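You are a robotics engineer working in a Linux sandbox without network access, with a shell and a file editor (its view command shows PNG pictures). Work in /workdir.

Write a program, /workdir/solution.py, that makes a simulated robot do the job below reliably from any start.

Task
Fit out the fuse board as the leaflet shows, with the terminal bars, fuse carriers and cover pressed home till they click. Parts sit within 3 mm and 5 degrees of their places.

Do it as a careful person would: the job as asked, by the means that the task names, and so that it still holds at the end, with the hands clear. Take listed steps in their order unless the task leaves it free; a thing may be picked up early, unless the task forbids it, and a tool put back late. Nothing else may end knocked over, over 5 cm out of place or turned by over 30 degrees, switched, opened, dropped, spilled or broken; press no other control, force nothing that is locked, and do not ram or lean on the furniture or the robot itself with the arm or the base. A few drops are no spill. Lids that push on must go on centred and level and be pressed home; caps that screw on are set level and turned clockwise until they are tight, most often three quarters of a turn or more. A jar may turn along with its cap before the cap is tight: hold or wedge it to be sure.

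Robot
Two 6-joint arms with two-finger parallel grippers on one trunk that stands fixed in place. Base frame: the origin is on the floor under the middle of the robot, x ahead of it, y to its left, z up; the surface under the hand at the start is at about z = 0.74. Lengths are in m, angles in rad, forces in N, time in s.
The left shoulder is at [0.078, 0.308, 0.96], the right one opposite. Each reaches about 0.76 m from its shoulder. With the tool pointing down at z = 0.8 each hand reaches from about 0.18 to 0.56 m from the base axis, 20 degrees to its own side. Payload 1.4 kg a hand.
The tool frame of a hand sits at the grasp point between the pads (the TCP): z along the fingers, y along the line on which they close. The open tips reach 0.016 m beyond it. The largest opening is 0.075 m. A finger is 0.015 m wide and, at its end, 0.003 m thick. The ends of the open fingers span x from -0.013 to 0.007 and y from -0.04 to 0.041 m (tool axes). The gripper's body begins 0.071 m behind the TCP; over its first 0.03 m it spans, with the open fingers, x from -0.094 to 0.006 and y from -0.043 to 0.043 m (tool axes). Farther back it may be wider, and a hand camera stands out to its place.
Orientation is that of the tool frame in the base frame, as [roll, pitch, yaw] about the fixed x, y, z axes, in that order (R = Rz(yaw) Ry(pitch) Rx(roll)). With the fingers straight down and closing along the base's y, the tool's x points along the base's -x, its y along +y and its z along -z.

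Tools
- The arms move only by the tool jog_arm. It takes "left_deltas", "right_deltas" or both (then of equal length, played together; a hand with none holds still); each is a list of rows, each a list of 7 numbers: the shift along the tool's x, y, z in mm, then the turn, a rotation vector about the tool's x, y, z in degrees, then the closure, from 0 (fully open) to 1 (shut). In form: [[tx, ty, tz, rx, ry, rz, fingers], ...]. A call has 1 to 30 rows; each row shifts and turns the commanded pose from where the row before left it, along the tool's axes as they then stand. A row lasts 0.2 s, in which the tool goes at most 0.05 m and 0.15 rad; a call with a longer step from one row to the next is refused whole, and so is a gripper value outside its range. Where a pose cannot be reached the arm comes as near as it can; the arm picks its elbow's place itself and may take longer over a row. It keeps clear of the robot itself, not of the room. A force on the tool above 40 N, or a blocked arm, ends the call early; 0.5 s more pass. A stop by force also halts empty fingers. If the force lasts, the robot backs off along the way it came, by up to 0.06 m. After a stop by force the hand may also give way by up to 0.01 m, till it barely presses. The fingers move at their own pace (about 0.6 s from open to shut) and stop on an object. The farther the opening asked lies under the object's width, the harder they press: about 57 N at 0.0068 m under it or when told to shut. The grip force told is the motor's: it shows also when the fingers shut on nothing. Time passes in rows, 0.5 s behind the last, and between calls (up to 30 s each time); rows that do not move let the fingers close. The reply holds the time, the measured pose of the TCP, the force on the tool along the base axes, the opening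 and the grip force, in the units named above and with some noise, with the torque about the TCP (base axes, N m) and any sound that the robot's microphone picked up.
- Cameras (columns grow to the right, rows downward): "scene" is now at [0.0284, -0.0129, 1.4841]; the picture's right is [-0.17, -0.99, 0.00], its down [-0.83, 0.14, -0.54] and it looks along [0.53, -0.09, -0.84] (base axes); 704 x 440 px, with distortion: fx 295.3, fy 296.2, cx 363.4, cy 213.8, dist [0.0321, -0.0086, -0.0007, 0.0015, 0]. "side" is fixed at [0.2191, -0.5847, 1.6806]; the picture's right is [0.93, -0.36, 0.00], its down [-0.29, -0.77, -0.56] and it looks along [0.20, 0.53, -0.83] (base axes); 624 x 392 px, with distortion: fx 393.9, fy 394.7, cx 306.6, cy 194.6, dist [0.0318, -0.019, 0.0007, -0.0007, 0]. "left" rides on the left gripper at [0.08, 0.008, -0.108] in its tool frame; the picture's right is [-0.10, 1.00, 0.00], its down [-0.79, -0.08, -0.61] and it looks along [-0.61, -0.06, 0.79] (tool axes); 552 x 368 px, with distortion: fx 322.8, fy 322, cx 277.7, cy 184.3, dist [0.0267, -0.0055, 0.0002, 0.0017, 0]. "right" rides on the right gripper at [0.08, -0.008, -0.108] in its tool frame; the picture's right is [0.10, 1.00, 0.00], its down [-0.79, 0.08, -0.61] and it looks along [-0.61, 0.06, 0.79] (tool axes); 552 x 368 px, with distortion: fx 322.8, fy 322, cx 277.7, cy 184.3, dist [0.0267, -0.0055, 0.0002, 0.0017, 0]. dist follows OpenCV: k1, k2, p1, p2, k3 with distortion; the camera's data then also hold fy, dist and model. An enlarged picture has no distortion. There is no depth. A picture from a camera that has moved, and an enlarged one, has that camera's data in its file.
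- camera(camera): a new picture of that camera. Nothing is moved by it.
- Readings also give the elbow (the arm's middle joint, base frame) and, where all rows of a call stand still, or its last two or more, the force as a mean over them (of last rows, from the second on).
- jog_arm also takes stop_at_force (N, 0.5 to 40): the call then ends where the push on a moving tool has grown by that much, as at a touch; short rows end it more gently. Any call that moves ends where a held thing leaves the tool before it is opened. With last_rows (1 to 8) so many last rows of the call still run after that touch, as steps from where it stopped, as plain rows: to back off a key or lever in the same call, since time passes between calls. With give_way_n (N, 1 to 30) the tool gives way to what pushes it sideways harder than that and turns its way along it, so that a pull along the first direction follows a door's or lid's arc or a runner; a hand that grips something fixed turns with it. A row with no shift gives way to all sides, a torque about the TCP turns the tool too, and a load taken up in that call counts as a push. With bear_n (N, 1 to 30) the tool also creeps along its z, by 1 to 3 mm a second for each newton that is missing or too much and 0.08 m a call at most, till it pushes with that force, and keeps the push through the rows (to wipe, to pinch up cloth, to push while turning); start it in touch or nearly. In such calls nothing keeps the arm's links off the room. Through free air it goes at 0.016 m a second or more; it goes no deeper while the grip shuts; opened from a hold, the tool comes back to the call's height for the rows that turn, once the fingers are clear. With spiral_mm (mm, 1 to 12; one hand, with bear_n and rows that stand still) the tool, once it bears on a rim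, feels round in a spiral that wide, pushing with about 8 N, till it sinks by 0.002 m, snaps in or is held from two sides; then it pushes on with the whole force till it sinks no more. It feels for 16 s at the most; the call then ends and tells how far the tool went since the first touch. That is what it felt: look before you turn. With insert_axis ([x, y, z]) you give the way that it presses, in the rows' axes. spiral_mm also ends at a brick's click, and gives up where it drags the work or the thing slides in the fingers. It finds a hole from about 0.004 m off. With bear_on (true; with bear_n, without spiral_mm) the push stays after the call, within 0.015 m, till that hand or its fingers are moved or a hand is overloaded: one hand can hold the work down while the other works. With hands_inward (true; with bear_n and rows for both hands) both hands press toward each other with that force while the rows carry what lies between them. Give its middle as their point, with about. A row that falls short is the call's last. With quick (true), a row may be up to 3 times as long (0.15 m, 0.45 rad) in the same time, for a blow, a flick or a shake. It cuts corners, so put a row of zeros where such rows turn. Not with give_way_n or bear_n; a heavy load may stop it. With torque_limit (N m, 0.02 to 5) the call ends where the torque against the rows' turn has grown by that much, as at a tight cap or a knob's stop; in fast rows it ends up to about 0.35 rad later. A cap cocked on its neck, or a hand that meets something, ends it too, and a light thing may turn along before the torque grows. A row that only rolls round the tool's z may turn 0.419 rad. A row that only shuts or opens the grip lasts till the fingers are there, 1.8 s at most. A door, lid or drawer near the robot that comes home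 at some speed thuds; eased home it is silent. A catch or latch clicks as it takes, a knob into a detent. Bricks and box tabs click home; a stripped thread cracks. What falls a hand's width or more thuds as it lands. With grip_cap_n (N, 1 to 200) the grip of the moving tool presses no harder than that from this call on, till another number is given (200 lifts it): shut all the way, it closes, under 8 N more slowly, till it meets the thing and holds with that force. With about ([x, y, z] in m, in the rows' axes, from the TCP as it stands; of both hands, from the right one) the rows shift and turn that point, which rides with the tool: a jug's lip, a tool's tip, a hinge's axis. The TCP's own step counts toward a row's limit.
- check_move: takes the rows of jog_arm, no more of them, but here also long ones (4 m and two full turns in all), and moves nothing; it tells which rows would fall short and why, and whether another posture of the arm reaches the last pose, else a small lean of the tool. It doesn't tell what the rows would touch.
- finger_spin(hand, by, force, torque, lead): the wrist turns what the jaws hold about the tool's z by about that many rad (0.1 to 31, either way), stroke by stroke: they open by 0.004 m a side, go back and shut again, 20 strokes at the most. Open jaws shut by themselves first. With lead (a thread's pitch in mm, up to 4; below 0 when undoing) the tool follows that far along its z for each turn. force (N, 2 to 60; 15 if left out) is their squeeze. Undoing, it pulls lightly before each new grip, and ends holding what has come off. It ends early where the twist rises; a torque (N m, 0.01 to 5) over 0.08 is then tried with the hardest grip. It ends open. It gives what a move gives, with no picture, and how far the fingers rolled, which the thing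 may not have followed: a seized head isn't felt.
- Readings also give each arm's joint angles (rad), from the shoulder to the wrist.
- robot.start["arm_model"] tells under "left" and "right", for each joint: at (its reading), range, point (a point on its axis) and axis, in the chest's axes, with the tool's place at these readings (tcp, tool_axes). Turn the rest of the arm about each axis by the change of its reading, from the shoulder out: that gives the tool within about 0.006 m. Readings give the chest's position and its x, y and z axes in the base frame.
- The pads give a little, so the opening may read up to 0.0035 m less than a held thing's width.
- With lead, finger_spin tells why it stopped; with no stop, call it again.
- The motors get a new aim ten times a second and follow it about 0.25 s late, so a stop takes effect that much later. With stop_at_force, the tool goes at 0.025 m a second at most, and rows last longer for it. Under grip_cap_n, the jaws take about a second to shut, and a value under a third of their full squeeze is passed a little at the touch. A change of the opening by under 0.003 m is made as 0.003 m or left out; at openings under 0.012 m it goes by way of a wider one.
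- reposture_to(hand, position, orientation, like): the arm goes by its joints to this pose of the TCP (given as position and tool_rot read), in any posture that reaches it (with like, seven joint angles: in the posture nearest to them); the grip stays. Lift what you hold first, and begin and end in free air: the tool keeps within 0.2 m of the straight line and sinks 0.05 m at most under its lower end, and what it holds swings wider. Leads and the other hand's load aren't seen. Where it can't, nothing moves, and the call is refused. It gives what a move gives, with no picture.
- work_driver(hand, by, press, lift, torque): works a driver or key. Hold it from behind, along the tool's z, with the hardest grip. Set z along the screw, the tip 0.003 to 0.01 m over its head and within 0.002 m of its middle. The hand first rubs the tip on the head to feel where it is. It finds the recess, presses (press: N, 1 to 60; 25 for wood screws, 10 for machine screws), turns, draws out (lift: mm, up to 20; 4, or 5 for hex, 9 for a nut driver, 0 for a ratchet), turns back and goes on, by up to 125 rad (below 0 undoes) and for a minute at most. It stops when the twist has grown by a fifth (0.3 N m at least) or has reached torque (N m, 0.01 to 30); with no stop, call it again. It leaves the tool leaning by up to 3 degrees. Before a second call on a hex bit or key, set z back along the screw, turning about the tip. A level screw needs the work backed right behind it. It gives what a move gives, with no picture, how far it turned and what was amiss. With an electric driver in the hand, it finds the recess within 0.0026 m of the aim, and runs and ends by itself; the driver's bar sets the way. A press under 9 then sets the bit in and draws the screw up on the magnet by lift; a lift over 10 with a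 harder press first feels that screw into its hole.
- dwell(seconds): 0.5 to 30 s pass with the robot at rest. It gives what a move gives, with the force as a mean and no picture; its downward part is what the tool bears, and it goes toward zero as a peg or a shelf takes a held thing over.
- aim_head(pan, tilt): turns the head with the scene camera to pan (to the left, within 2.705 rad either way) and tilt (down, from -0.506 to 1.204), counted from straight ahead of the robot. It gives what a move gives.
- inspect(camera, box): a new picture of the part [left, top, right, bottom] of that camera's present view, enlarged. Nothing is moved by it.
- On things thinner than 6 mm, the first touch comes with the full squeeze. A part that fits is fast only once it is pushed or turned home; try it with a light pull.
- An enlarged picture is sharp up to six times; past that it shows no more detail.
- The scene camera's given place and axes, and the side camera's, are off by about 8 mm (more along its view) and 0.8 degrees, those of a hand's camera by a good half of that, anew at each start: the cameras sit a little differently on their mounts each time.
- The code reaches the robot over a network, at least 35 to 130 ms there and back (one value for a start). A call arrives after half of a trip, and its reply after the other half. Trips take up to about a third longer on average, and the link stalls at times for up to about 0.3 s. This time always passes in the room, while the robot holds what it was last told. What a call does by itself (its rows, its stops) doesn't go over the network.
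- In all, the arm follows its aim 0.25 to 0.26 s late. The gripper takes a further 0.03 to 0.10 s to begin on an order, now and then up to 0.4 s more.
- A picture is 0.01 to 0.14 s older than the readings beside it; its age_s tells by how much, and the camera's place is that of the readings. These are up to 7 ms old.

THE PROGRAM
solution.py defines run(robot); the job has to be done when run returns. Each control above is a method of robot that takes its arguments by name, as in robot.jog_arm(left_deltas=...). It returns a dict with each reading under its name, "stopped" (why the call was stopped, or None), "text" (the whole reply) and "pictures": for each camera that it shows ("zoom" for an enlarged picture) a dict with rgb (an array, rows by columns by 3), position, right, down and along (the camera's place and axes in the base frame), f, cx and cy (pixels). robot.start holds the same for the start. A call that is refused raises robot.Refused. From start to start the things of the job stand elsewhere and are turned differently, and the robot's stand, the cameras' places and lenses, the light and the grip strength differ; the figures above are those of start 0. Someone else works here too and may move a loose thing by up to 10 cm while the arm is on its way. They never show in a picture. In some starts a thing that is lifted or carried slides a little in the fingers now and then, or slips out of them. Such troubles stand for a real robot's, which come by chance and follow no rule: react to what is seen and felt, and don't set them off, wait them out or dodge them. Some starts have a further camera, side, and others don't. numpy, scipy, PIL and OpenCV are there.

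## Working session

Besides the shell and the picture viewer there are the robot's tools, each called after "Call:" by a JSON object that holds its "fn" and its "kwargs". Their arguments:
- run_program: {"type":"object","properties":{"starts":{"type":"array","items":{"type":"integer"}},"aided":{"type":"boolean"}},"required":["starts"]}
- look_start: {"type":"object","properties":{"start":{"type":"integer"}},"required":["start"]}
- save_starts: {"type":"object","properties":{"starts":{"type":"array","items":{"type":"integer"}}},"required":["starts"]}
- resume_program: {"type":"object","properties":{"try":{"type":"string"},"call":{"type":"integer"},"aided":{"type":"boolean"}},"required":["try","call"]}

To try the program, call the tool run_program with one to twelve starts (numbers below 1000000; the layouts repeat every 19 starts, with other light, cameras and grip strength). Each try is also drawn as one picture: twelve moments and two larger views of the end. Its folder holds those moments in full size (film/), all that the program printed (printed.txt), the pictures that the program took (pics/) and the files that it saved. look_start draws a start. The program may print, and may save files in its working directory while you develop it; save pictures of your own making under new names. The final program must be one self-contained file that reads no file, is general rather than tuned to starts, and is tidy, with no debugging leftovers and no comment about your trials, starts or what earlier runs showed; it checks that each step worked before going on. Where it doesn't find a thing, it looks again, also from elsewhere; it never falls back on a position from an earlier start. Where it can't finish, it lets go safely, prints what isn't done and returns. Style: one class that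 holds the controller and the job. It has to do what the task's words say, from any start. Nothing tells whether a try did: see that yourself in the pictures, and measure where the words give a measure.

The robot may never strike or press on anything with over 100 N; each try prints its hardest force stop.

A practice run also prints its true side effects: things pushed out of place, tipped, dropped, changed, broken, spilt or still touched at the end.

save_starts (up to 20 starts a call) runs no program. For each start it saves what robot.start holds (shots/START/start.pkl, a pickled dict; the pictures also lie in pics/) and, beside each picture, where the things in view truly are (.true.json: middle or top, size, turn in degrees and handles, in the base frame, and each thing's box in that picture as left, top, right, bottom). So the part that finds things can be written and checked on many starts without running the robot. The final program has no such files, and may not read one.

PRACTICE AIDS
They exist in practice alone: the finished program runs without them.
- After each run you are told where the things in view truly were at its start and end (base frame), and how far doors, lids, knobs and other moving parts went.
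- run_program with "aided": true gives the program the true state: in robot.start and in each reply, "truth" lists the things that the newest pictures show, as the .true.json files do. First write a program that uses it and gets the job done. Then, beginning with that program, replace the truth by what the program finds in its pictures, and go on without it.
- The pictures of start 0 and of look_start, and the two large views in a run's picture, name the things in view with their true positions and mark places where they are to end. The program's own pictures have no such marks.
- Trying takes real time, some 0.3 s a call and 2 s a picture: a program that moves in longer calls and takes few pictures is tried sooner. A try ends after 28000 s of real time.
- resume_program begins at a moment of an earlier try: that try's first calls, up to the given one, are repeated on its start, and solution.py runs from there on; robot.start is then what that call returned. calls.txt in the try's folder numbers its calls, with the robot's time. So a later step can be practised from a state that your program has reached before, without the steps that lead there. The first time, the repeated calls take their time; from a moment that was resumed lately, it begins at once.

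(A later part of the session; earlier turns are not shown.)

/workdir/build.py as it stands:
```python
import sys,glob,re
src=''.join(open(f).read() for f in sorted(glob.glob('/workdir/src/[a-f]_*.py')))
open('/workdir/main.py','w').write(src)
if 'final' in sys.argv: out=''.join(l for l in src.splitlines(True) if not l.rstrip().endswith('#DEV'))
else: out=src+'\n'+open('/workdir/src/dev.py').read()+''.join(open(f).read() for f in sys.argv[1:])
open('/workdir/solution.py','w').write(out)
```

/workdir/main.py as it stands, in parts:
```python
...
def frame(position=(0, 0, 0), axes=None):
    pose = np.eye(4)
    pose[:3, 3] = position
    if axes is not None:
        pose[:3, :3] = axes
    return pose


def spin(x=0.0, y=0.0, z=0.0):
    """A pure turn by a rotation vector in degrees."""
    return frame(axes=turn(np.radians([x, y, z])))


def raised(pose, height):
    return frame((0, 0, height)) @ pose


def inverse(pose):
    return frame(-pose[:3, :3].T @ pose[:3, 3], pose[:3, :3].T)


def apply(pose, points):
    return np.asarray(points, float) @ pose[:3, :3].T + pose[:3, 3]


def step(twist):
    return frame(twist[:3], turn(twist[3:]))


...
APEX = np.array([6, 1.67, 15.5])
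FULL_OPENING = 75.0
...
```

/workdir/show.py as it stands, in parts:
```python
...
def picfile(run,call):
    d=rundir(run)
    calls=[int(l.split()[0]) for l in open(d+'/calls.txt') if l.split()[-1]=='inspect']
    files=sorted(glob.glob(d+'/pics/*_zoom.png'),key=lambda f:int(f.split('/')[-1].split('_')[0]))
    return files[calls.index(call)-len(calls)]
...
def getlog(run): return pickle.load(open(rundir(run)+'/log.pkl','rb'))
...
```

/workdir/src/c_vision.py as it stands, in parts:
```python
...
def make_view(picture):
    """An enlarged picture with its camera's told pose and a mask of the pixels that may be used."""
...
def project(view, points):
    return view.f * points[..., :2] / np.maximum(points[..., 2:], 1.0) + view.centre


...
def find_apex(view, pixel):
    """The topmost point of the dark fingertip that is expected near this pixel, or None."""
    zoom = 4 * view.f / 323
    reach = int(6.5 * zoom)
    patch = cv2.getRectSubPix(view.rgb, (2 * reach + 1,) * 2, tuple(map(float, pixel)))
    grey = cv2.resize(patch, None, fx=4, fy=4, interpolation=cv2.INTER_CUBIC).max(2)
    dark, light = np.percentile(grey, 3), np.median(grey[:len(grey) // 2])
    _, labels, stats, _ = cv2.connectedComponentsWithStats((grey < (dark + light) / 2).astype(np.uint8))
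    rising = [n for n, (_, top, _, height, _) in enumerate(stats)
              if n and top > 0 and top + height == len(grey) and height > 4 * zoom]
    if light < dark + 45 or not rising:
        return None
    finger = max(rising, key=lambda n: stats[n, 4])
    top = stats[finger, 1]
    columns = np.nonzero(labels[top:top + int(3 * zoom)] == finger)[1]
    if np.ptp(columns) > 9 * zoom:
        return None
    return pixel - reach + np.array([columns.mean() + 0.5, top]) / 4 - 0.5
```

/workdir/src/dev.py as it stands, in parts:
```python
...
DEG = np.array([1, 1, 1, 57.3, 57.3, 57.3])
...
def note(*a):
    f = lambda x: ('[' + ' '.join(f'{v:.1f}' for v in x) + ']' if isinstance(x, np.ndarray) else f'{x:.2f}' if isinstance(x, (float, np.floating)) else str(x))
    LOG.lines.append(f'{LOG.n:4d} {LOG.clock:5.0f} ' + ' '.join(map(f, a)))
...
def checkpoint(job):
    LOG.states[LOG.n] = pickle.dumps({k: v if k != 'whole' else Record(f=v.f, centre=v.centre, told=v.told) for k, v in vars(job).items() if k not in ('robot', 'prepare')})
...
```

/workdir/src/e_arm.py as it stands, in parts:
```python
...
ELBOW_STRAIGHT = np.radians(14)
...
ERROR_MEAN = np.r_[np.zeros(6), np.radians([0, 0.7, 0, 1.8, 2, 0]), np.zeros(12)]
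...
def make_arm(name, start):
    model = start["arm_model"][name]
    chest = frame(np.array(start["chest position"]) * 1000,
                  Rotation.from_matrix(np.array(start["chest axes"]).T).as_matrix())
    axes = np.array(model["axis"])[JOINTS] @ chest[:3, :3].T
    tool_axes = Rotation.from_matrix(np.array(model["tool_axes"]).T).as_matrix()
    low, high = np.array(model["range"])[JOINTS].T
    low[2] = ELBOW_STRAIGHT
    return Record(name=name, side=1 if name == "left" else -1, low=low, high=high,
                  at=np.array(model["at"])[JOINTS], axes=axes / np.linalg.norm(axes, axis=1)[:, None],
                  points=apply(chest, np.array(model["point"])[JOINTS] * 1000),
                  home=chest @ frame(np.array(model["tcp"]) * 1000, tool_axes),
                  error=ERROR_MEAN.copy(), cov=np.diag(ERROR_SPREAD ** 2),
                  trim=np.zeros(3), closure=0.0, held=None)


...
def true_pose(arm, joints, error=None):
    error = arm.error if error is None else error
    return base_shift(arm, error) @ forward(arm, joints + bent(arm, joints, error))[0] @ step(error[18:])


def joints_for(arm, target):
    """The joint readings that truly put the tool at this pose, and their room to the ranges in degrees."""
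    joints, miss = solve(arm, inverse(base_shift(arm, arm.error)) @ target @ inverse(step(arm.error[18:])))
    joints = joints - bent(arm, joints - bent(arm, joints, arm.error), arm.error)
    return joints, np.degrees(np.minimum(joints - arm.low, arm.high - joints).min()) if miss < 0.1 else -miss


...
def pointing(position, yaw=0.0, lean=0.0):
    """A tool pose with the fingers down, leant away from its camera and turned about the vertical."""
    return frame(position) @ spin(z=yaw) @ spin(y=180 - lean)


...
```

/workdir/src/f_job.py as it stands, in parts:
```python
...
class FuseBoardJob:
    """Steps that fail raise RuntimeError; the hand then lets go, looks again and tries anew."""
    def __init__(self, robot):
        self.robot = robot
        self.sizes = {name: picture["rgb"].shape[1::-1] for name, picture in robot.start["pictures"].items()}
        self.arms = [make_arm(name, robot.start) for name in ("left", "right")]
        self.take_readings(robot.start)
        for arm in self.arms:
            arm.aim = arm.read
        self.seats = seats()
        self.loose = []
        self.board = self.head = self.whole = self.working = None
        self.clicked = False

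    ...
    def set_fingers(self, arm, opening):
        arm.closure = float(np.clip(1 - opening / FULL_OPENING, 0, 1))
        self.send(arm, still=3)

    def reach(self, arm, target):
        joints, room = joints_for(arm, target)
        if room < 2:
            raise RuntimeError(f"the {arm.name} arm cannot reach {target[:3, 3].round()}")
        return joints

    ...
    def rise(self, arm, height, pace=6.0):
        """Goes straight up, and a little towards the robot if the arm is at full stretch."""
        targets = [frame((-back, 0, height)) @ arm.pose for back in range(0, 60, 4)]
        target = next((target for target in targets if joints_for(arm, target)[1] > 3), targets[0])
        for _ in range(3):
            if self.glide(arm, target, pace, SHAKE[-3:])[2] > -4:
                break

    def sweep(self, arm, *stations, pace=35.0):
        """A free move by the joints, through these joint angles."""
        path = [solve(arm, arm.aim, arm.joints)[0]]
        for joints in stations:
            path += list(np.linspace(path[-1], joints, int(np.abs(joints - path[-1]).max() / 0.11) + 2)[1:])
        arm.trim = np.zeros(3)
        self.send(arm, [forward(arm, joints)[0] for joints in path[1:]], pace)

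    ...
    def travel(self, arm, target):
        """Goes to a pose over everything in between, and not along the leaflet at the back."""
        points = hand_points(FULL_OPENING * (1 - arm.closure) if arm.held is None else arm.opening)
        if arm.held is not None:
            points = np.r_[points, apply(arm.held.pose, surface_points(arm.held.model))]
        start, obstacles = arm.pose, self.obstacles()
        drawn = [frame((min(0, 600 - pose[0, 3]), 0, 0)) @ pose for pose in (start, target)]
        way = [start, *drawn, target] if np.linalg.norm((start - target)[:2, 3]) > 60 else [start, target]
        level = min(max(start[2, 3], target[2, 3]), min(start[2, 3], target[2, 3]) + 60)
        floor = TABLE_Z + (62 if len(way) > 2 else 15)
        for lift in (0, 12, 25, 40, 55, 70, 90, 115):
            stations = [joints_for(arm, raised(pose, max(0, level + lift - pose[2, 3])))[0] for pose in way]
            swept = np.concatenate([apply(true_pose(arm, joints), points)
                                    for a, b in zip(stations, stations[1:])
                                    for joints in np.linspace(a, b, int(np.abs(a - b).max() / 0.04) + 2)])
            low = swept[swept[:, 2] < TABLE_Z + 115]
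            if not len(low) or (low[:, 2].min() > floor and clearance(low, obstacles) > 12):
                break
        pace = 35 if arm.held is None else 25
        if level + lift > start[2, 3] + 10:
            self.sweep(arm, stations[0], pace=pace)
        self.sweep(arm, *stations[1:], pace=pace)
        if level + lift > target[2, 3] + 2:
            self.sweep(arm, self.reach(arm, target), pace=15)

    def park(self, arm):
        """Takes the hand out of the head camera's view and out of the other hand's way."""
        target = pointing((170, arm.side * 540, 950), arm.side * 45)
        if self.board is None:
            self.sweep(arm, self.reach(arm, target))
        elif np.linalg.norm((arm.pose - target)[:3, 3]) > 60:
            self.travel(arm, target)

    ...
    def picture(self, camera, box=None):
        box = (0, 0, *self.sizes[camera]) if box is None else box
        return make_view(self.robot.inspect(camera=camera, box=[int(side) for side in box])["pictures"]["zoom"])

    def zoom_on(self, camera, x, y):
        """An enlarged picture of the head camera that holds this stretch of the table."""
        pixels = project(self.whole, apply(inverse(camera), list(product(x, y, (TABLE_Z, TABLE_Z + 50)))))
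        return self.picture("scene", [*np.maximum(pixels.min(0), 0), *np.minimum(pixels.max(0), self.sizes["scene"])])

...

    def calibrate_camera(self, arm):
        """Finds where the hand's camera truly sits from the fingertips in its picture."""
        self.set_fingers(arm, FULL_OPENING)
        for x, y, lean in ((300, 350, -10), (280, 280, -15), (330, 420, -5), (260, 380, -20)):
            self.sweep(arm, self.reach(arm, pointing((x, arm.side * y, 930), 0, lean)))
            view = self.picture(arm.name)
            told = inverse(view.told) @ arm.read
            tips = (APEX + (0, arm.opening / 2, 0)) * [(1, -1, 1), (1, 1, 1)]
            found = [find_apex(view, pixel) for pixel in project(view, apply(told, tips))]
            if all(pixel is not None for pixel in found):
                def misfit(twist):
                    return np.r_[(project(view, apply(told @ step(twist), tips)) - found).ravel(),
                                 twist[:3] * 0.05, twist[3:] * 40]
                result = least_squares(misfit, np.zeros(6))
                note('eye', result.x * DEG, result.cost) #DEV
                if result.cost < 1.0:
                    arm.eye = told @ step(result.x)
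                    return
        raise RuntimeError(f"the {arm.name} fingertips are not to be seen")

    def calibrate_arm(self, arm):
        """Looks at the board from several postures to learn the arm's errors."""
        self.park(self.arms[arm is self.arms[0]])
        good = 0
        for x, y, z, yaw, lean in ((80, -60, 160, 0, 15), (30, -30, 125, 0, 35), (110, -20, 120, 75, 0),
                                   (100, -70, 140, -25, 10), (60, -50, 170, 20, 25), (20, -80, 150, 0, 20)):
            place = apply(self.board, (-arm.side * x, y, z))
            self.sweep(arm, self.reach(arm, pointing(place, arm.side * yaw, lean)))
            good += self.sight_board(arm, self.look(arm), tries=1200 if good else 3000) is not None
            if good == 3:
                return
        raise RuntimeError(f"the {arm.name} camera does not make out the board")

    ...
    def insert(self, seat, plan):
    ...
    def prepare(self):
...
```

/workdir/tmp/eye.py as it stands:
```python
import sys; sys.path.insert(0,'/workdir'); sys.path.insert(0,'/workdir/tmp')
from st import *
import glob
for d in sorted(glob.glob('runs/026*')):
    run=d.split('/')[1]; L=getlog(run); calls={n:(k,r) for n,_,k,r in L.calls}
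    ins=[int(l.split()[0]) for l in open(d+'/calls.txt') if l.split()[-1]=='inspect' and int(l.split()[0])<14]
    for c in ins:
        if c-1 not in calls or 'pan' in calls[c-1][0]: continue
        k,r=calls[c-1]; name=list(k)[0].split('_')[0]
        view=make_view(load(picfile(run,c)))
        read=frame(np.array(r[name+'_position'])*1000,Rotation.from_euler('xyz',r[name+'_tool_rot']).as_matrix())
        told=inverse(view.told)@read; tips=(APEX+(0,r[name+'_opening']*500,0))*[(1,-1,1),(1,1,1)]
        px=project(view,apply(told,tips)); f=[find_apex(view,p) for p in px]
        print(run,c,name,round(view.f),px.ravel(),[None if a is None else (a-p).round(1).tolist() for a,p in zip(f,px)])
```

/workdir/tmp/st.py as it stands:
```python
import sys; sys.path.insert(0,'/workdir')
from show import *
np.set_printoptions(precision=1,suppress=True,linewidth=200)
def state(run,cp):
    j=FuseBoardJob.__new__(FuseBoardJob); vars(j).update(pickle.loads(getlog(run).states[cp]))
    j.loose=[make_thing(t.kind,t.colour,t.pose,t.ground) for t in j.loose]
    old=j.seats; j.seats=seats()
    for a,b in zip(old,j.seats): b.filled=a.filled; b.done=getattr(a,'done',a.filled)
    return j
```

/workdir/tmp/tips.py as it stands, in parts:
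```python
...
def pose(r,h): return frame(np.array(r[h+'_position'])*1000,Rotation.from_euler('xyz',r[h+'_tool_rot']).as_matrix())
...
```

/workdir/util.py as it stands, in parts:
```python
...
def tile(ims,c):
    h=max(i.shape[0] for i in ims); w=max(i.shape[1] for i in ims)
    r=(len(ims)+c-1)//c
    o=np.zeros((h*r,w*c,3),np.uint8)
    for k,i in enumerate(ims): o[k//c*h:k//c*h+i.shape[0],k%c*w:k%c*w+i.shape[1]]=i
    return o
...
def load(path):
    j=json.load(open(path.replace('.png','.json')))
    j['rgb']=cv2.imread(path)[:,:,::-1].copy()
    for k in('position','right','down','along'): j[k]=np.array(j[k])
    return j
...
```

View /workdir/runs/026_start20/film.png

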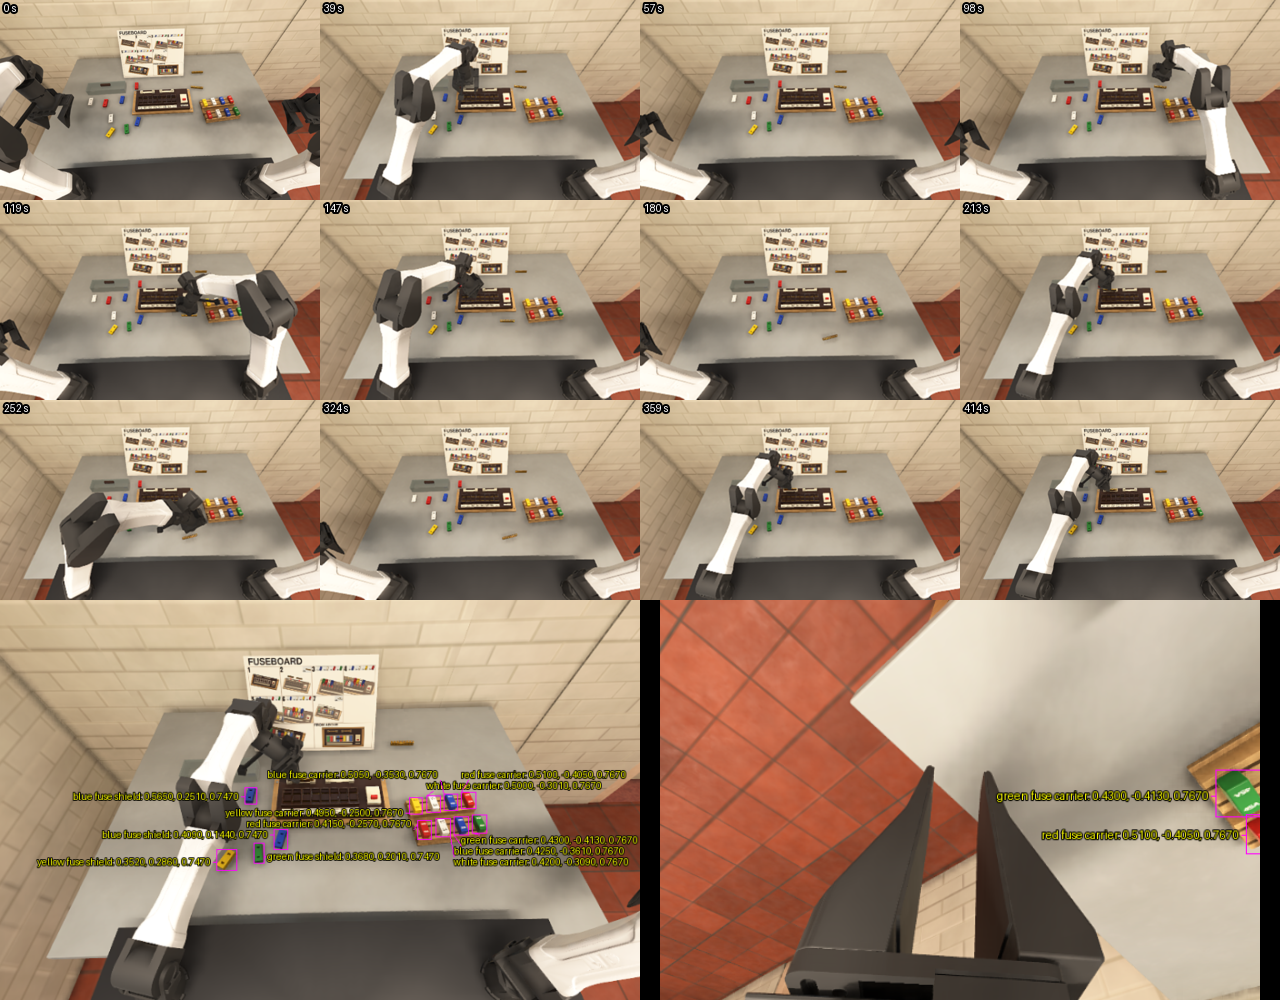

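```bash
cd /workdir && python3 build.py && python3 tmp/eye.py; python3 - <<'E'
import sys; sys.path.insert(0,'tmp')
from st import *
import glob
for d in sorted(glob.glob('runs/026*')):
    print(d,[l for l in getlog(d.split('/')[1]).lines if ' eye ' in l])
E
```

```text
026_start20 3 left 328 [191.1 157.1 369.5 142.1] [None, [-6.1, -10.2]]
026_start20 5 left 328 [189.9 157.3 368.7 142.3] [[-6.2, -9.5], [-5.2, -10.5]]
026_start20 9 right 328 [189.  136.  368.1 151.4] [[-5.4, 11.2], None]
026_start20 11 right 328 [189.1 136.2 367.7 151.7] [[-5.5, 11.0], [-3.1, 12.8]]
026_start21 3 left 328 [190.7 154.3 370.  139.3] [[-19.5, 1.5], [-20.9, 1.0]]
026_start21 7 right 328 [187.1 140.2 365.4 155.3] [None, None]
026_start21 9 right 328 [187.9 141.1 366.  156.2] [None, [6.6, -5.0]]
026_start21 11 right 328 [188.  140.5 365.8 155.6] [None, None]
026_start21 13 right 328 [187.6 140.8 365.6 155.8] [None, None]
026_start22 3 left 328 [190.9 153.  371.  137.6] [None, [-17.8, -4.2]]
026_start22 5 left 328 [190.6 154.3 370.3 138.5] [[-14.1, -5.5], [-17.0, -5.0]]
026_start22 9 right 328 [187.9 141.6 365.9 156.5] [[0.6, -7.0], [8.1, -5.2]]
026_start23 3 left 328 [191.  156.3 369.6 141. ] [None, [-4.8, 1.5]]
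026_start23 5 left 328 [192.8 156.2 372.3 140.9] [[-24.7, -12.8], [-7.5, 1.8]]
026_start23 7 left 328 [189.8 155.6 368.8 140.5] [[2.0, 3.2], [-4.0, 2.0]]
026_start23 11 right 328 [186.9 137.5 365.8 152.4] [[-2.2, 16.2], [-12.3, 16.0]]
026_start24 3 left 328 [192.5 154.3 372.  138.3] [None, [-15.8, -2.8]]
026_start24 5 left 328 [190.5 154.6 370.3 139.1] [[-13.0, -3.0], [-14.1, -3.5]]
026_start24 9 right 328 [186.9 142.6 364.7 157.1] [None, [7.8, -3.5]]
026_start24 11 right 328 [186.4 140.6 364.6 155.4] [[-3.6, -4.0], [7.5, -1.8]]
026_start25 3 left 328 [190.3 155.8 370.8 140.4] [[5.9, -1.2], [6.6, -1.2]]
026_start25 7 right 328 [186.6 138.8 365.5 153.8] [None, [-1.9, -6.5]]
026_start25 9 right 328 [187.1 138.2 365.9 153.2] [None, [-2.2, -6.0]]
026_start25 11 right 328 [187.2 138.7 365.9 153.7] [None, None]
026_start25 13 right 328 [186.8 141.  365.8 155.8] [None, [-2.2, -8.5]]
026_start26 3 left 328 [190.5 157.2 369.7 142.5] [None, [0.3, 3.5]]
026_start26 5 left 328 [191.8 155.5 371.2 140.7] [[3.9, 5.5], [-1.2, 5.5]]
026_start26 9 right 328 [185.2 137.2 364.5 152.7] [[-8.1, 3.5], [-7.4, 3.5]]
026_start27 3 left 328 [190.7 156.5 369.3 141.3] [[-13.8, -12.0], [-2.1, -13.5]]
026_start27 7 right 328 [187.3 136.6 366.2 151.6] [[1.4, 5.5], [-3.0, 5.2]]
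runs/026_start20 ['   5     4 eye [4.1 -2.1 1.8 0.1 0.0 -0.1] 0.04', '  11    11 eye [-3.2 -1.7 -4.8 -0.3 -0.0 0.5] 0.13']
runs/026_start21 ['   3     2 eye [0.2 -8.8 0.1 0.1 0.0 -0.1] 0.10']
runs/026_start22 ['   5     4 eye [1.5 -6.7 3.1 -0.1 0.0 0.1] 0.08', '   9    10 eye [5.3 1.3 -3.5 -0.1 0.0 0.2] 0.07']
runs/026_start23 ['   5     4 eye [8.8 -6.6 -9.2 -2.2 0.0 3.7] 5.14', '   7     6 eye [-3.4 -0.6 3.4 0.3 -0.0 -0.5] 0.11', '  11    11 eye [-10.6 -2.5 2.9 -0.2 -0.0 0.3] 0.19']
runs/026_start24 ['   5     4 eye [1.4 -5.7 1.4 0.1 0.0 -0.1] 0.05', '  11    11 eye [5.4 0.3 -6.6 -0.2 0.0 0.3] 0.12']
runs/026_start25 ['   3     2 eye [0.4 2.7 -0.0 -0.0 0.0 0.0] 0.01']
runs/026_start26 ['   5     4 eye [-4.2 0.3 2.1 0.1 -0.0 -0.2] 0.04', '   9     9 eye [-1.3 -3.3 -1.2 -0.0 -0.0 0.0] 0.02']
runs/026_start27 ['   3     2 eye [9.1 -2.5 -4.5 0.0 0.0 -0.0] 0.14', '   7     8 eye [-3.7 -0.0 1.6 -0.0 -0.0 0.1] 0.02']
```

```bash
cd /workdir && python3 - <<'E'
import sys; sys.path.insert(0,'tmp')
from st import *
ims=[]
for run,cs in (('026_start21',(7,9,11,13)),('026_start25',(7,9,11,13)),('026_start23',(3,5,7,11))):
    for c in cs:
        im=cv2.imread(picfile(run,c))[90:230,140:420]; ims.append(im)
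cv2.imwrite('tmp/a.png',tile(ims,4))
E
```

```text
(no output)
```

View /workdir/tmp/a.png

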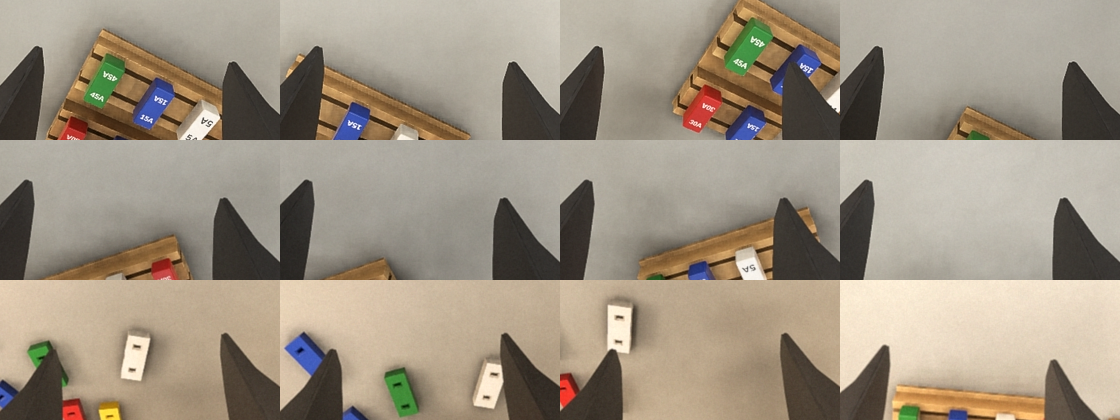

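```bash
cd /workdir && cat runs/026_start20/printed.txt | tail -5; python3 - <<'E'
import re
def sub(f,a,b):
    s=open(f).read(); assert s.count(a)==1,(f,a,s.count(a)); open(f,'w').write(s.replace(a,b))
sub('src/c_vision.py','reach = int(6.5 * zoom)','reach = int(9 * zoom)')
sub('src/c_vision.py','np.percentile(grey, 3)','np.percentile(grey, 1.5)')
sub('src/c_vision.py','> 9 * zoom','> 14 * zoom')
sub('src/e_arm.py','''    """The joint readings that truly put the tool at this pose, and their room to the ranges in degrees."""
''','''    """The joint readings that truly put the tool at this pose, and the room that they leave.

    The room is the least of the degrees to a joint's stop and the mm to the arm's full stretch.
    Near full stretch the elbow's friction reads as a large force and stops the arm.
    """
''')
sub('src/e_arm.py','''    return joints, np.degrees(np.minimum(joints - arm.low, arm.high - joints).min()) if miss < 0.1 else -miss
''','''    slack = 128 * (1 - np.cos(joints[2] - ELBOW_STRAIGHT))
    return joints, min(slack, *np.degrees(np.minimum(joints - arm.low, arm.high - joints))) if miss < 0.1 else -miss


def drawn_back(arm, pose, room):
    """The pose, or the nearest one towards the shoulder that leaves this much room."""
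    towards = (arm.points[0] - pose[:3, 3]) * (1, 1, 0)
    poses = [frame(towards * back / np.linalg.norm(towards)) @ pose for back in range(0, 80, 4)]
    return next((nearer for nearer in poses if joints_for(arm, nearer)[1] >= room), pose)
''')
sub('src/e_arm.py','''                  error=ERROR_MEAN.copy()''','''                  error=ERROR_MEAN.copy()''')
sub('src/f_job.py','''            arm.aim = arm.read
        self.seats''','''            arm.aim = arm.read
            arm.eye = inverse(make_view(robot.start["pictures"][arm.name]).told) @ arm.read
        self.seats''')
s=open('src/f_job.py').read()
a=s.index('    def calibrate_camera'); b=s.index('    def calibrate_arm')
s=s[:a]+'''    def calibrate_camera(self, arm):
        """Finds where the hand's camera truly sits from the fingertips, which stay dark on any background."""
        def misfit(twist):
            return np.r_[(project(view, apply(arm.eye @ step(twist), tips)) - found).ravel(),
                         twist[:3] * 0.05, twist[3:] * 40]
        self.set_fingers(arm, FULL_OPENING)
        tips, pictures = (APEX + (0, arm.opening / 2, 0)) * [(1, -1, 1), (1, 1, 1)], []
        for x, y, lean in ((300, 350, -10), (280, 280, -15), (260, 380, -20), (330, 420, -5), (250, 310, -10)):
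            self.sweep(arm, self.reach(arm, pointing((x, arm.side * y, 930), 0, lean)))
            view = self.picture(arm.name)
            pictures.append(view.rgb)
            view.rgb = np.max(pictures, 0)
            found = [find_apex(view, pixel) for pixel in project(view, apply(arm.eye, tips))]
            if len(pictures) >= 3 and all(pixel is not None for pixel in found):
                result = least_squares(misfit, np.zeros(6))
                note('eye', result.x * DEG, result.cost) #DEV
                if result.cost < 1.0:
                    arm.eye = arm.eye @ step(result.x)
                    return
        raise RuntimeError(f"the {arm.name} fingertips are not to be seen")

'''+s[b:]
open('src/f_job.py','w').write(s)
E
python3 build.py; python3 - <<'E'
import sys; sys.path.insert(0,'tmp')
from st import *
import glob
# max-image test
for run,cs,name in (('026_start21',(7,9,11),'right'),('026_start25',(7,9,11),'right'),('026_start23',(3,5,7),'left')):
    vs=[make_view(load(picfile(run,c))) for c in cs]
    for px in ([190,156],[370,141]) if name=='left' else ([187,139],[366,154]):
        px=np.array(px,float); o=[find_apex(v,px) for v in vs]; m=make_view(load(picfile(run,cs[0]))); m.rgb=np.max([v.rgb for v in vs],0)
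        print(run,o,find_apex(m,px))
job=FuseBoardJob(Record(start=pickle.load(open('shots/0/start.pkl','rb')))); job.board=frame((540,0,740))@spin(z=-90)
for arm in job.arms:
  print(arm.points, np.degrees(arm.low),np.degrees(arm.high))
  for x, y, z, yaw, lean in ((80, -60, 160, 0, 15), (30, -30, 125, 0, 35), (110, -20, 120, 75, 0),(110, -40, 120, 75, -20),(110, -50, 120, 60, -15),(100, -70, 140, -25, 10), (60, -50, 170, 20, 25), (20, -80, 150, 0, 20)):
    j,r=joints_for(arm,pointing(apply(job.board, (-arm.side * x, y, z)), arm.side * yaw, lean)); print(x,y,z,yaw,lean,np.degrees(j),round(r,1))
E
```

```text
terminal bar 2: the left arm was stopped: stopped in row 6 (left hand): the force on the tool passed its limit at 40 N (the readings are from after the stop); the commanded pose is now the measured one
terminal bar 2: the left arm was stopped: stopped in row 4 (left hand): the force on the tool passed its limit at 40 N (the readings are from after the stop); the commanded pose is now the measured one
terminal bar 2: the left arm was stopped: stopped in row 6 (left hand): the force on the tool passed its limit at 40 N (the readings are from after the stop); the commanded pose is now the measured one
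Stopping: the terminal bar 2 could not be fitted.
Not done: terminal bar 2, green shield of way 1, red shield of way 2, white shield of way 3, blue shield of way 4, red shield of way 5, yellow shield of way 6, white shield of way 7, blue shield of way 8, green carrier of way 1, red carrier of way 2, white carrier of way 3, blue carrier of way 4, red carrier of way 5, yellow carrier of way 6, white carrier of way 7, blue carrier of way 8, cover.
026_start21 [array([176.9, 135.8]), array([176.9, 135.5]), array([177. , 135.8])] [177.  135.5]
026_start21 [array([372.6, 151.2]), array([372.6, 151.2]), array([354.1, 126. ])] [372.6 151.2]
026_start25 [array([166.5, 129.2]), array([166.5, 129.2]), array([166.6, 129.2])] [166.6 129.2]
026_start25 [array([363.6, 147.2]), array([363.7, 147.2]), array([363.7, 147. ])] [363.7 147.2]
026_start23 [None, array([163.4, 141.2]), array([191.9, 159. ])] [191.9 158.8]
026_start23 [array([364.8, 142.5]), array([364.9, 142.5]), array([364.8, 142.5])] [364.8 142.5]
[[  60.1  300.2  919.2]
 [  78.2  308.7  960.1]
 [ 100.7  319.2 1222.9]
 [ 329.   426.2 1219.5]
 [ 365.4  443.2 1145.9]
 [ 329.9  426.7 1110.2]] [-148.  -88.   14.  -88.    2. -118.] [173. 118. 175.  88. 178. 118.]
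80 -60 160 0 15 [27.7 43.2 60.6 61.6 96.9 26.9] 26.4
30 -30 125 0 35 [ 34.7  40.4  77.7  30.5 109.1  29.5] 57.5
110 -20 120 75 0 [17.4 56.  47.3 75.5 90.  92.4] 12.5
110 -40 120 75 -20 [11.6 51.2 62.1 66.9 69.9 86.3] 21.1
110 -50 120 60 -15 [13.8 55.8 51.8 75.7 75.5 73.3] 12.3
100 -70 140 -25 10 [26.  43.9 63.9 61.  90.2  1. ] 27.0
60 -50 170 20 25 [ 32.   42.1  61.1  59.5 109.5  49.2] 28.5
20 -80 150 0 20 [ 36.1  42.9  63.9  55.6 101.7  34.4] 32.4
[[  59.9 -299.8  919.2]
 [  75.  -313.   960.1]
 [  85.9 -322.6 1223.7]
 [ 274.7 -488.2 1247.8]
 [ 305.3 -515.  1174.4]
 [ 275.7 -489.6 1138.5]] [-148.  -88.   14.  -88.    2. -118.] [173. 118. 175.  88. 178. 118.]
80 -60 160 0 15 [27.7 43.2 60.6 61.6 96.9 26.8] 26.4
30 -30 125 0 35 [ 34.6  40.3  77.8  30.4 109.1  29.5] 57.6
110 -20 120 75 0 [17.4 56.  47.4 75.5 90.  92.4] 12.5
110 -40 120 75 -20 [11.5 51.2 62.1 66.9 69.9 86.3] 21.1
110 -50 120 60 -15 [13.8 55.7 51.8 75.7 75.5 73.2] 12.3
100 -70 140 -25 10 [26.  43.9 64.  61.  90.2  0.9] 27.0
60 -50 170 20 25 [ 31.9  42.   61.2  59.4 109.5  49.2] 28.6
20 -80 150 0 20 [ 36.   42.8  64.   55.5 101.7  34.4] 32.5
```

```bash
cd /workdir && cat > tmp/ed.py <<'E'
def sub(f,a,b):
    f='/workdir/src/'+f; s=open(f).read(); assert s.count(a)==1,(f,a,s.count(a)); open(f,'w').write(s.replace(a,b))
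def block(f,a,b,new):
    f='/workdir/src/'+f; s=open(f).read(); i=s.index(a); j=s.index(b,i+1); open(f,'w').write(s[:i]+new+s[j:])
E
python3 - <<'E'
import sys; sys.path.insert(0,'tmp')
from ed import *
sub('f_job.py','(110, -20, 120, 75, 0)','(110, -40, 120, 75, -20)')
sub('f_job.py','''            place = apply(self.board, (-arm.side * x, y, z))
            self.sweep(arm, self.reach(arm, pointing(place, arm.side * yaw, lean)))
''','''            target = pointing(apply(self.board, (-arm.side * x, y, z)), arm.side * yaw, lean)
            self.sweep(arm, self.reach(arm, drawn_back(arm, target, 14)))
''')
sub('f_job.py','''        targets = [frame((-back, 0, height)) @ arm.pose for back in range(0, 60, 4)]
        target = next((target for target in targets if joints_for(arm, target)[1] > 3), targets[0])
''','''        target = drawn_back(arm, raised(arm.pose, height), 7)
''')
sub('f_job.py','''            stations = [joints_for(arm, raised(pose, max(0, level + lift - pose[2, 3])))[0] for pose in way]
''','''            stations = [joints_for(arm, drawn_back(arm, raised(pose, max(0, level + lift - pose[2, 3])), 11))[0]
                        for pose in way]
''')
sub('f_job.py','''        if level + lift > target[2, 3] + 2:
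            self.sweep(arm, self.reach(arm, target), pace=15)
''','''        if np.linalg.norm((true_pose(arm, stations[-1]) - target)[:3, 3]) > 2:
            self.sweep(arm, self.reach(arm, target), pace=15)
''')
E
cat > tmp/s_prep.py <<'E'

def script(job):
    job.prepare()
    job.park(job.arms[1])
    checkpoint(job); note('checkpoint')
    job.zoom_on(job.head, (680, 1100), (-330, 330))
E
python3 build.py tmp/s_prep.py
```

```text
(no output)
```

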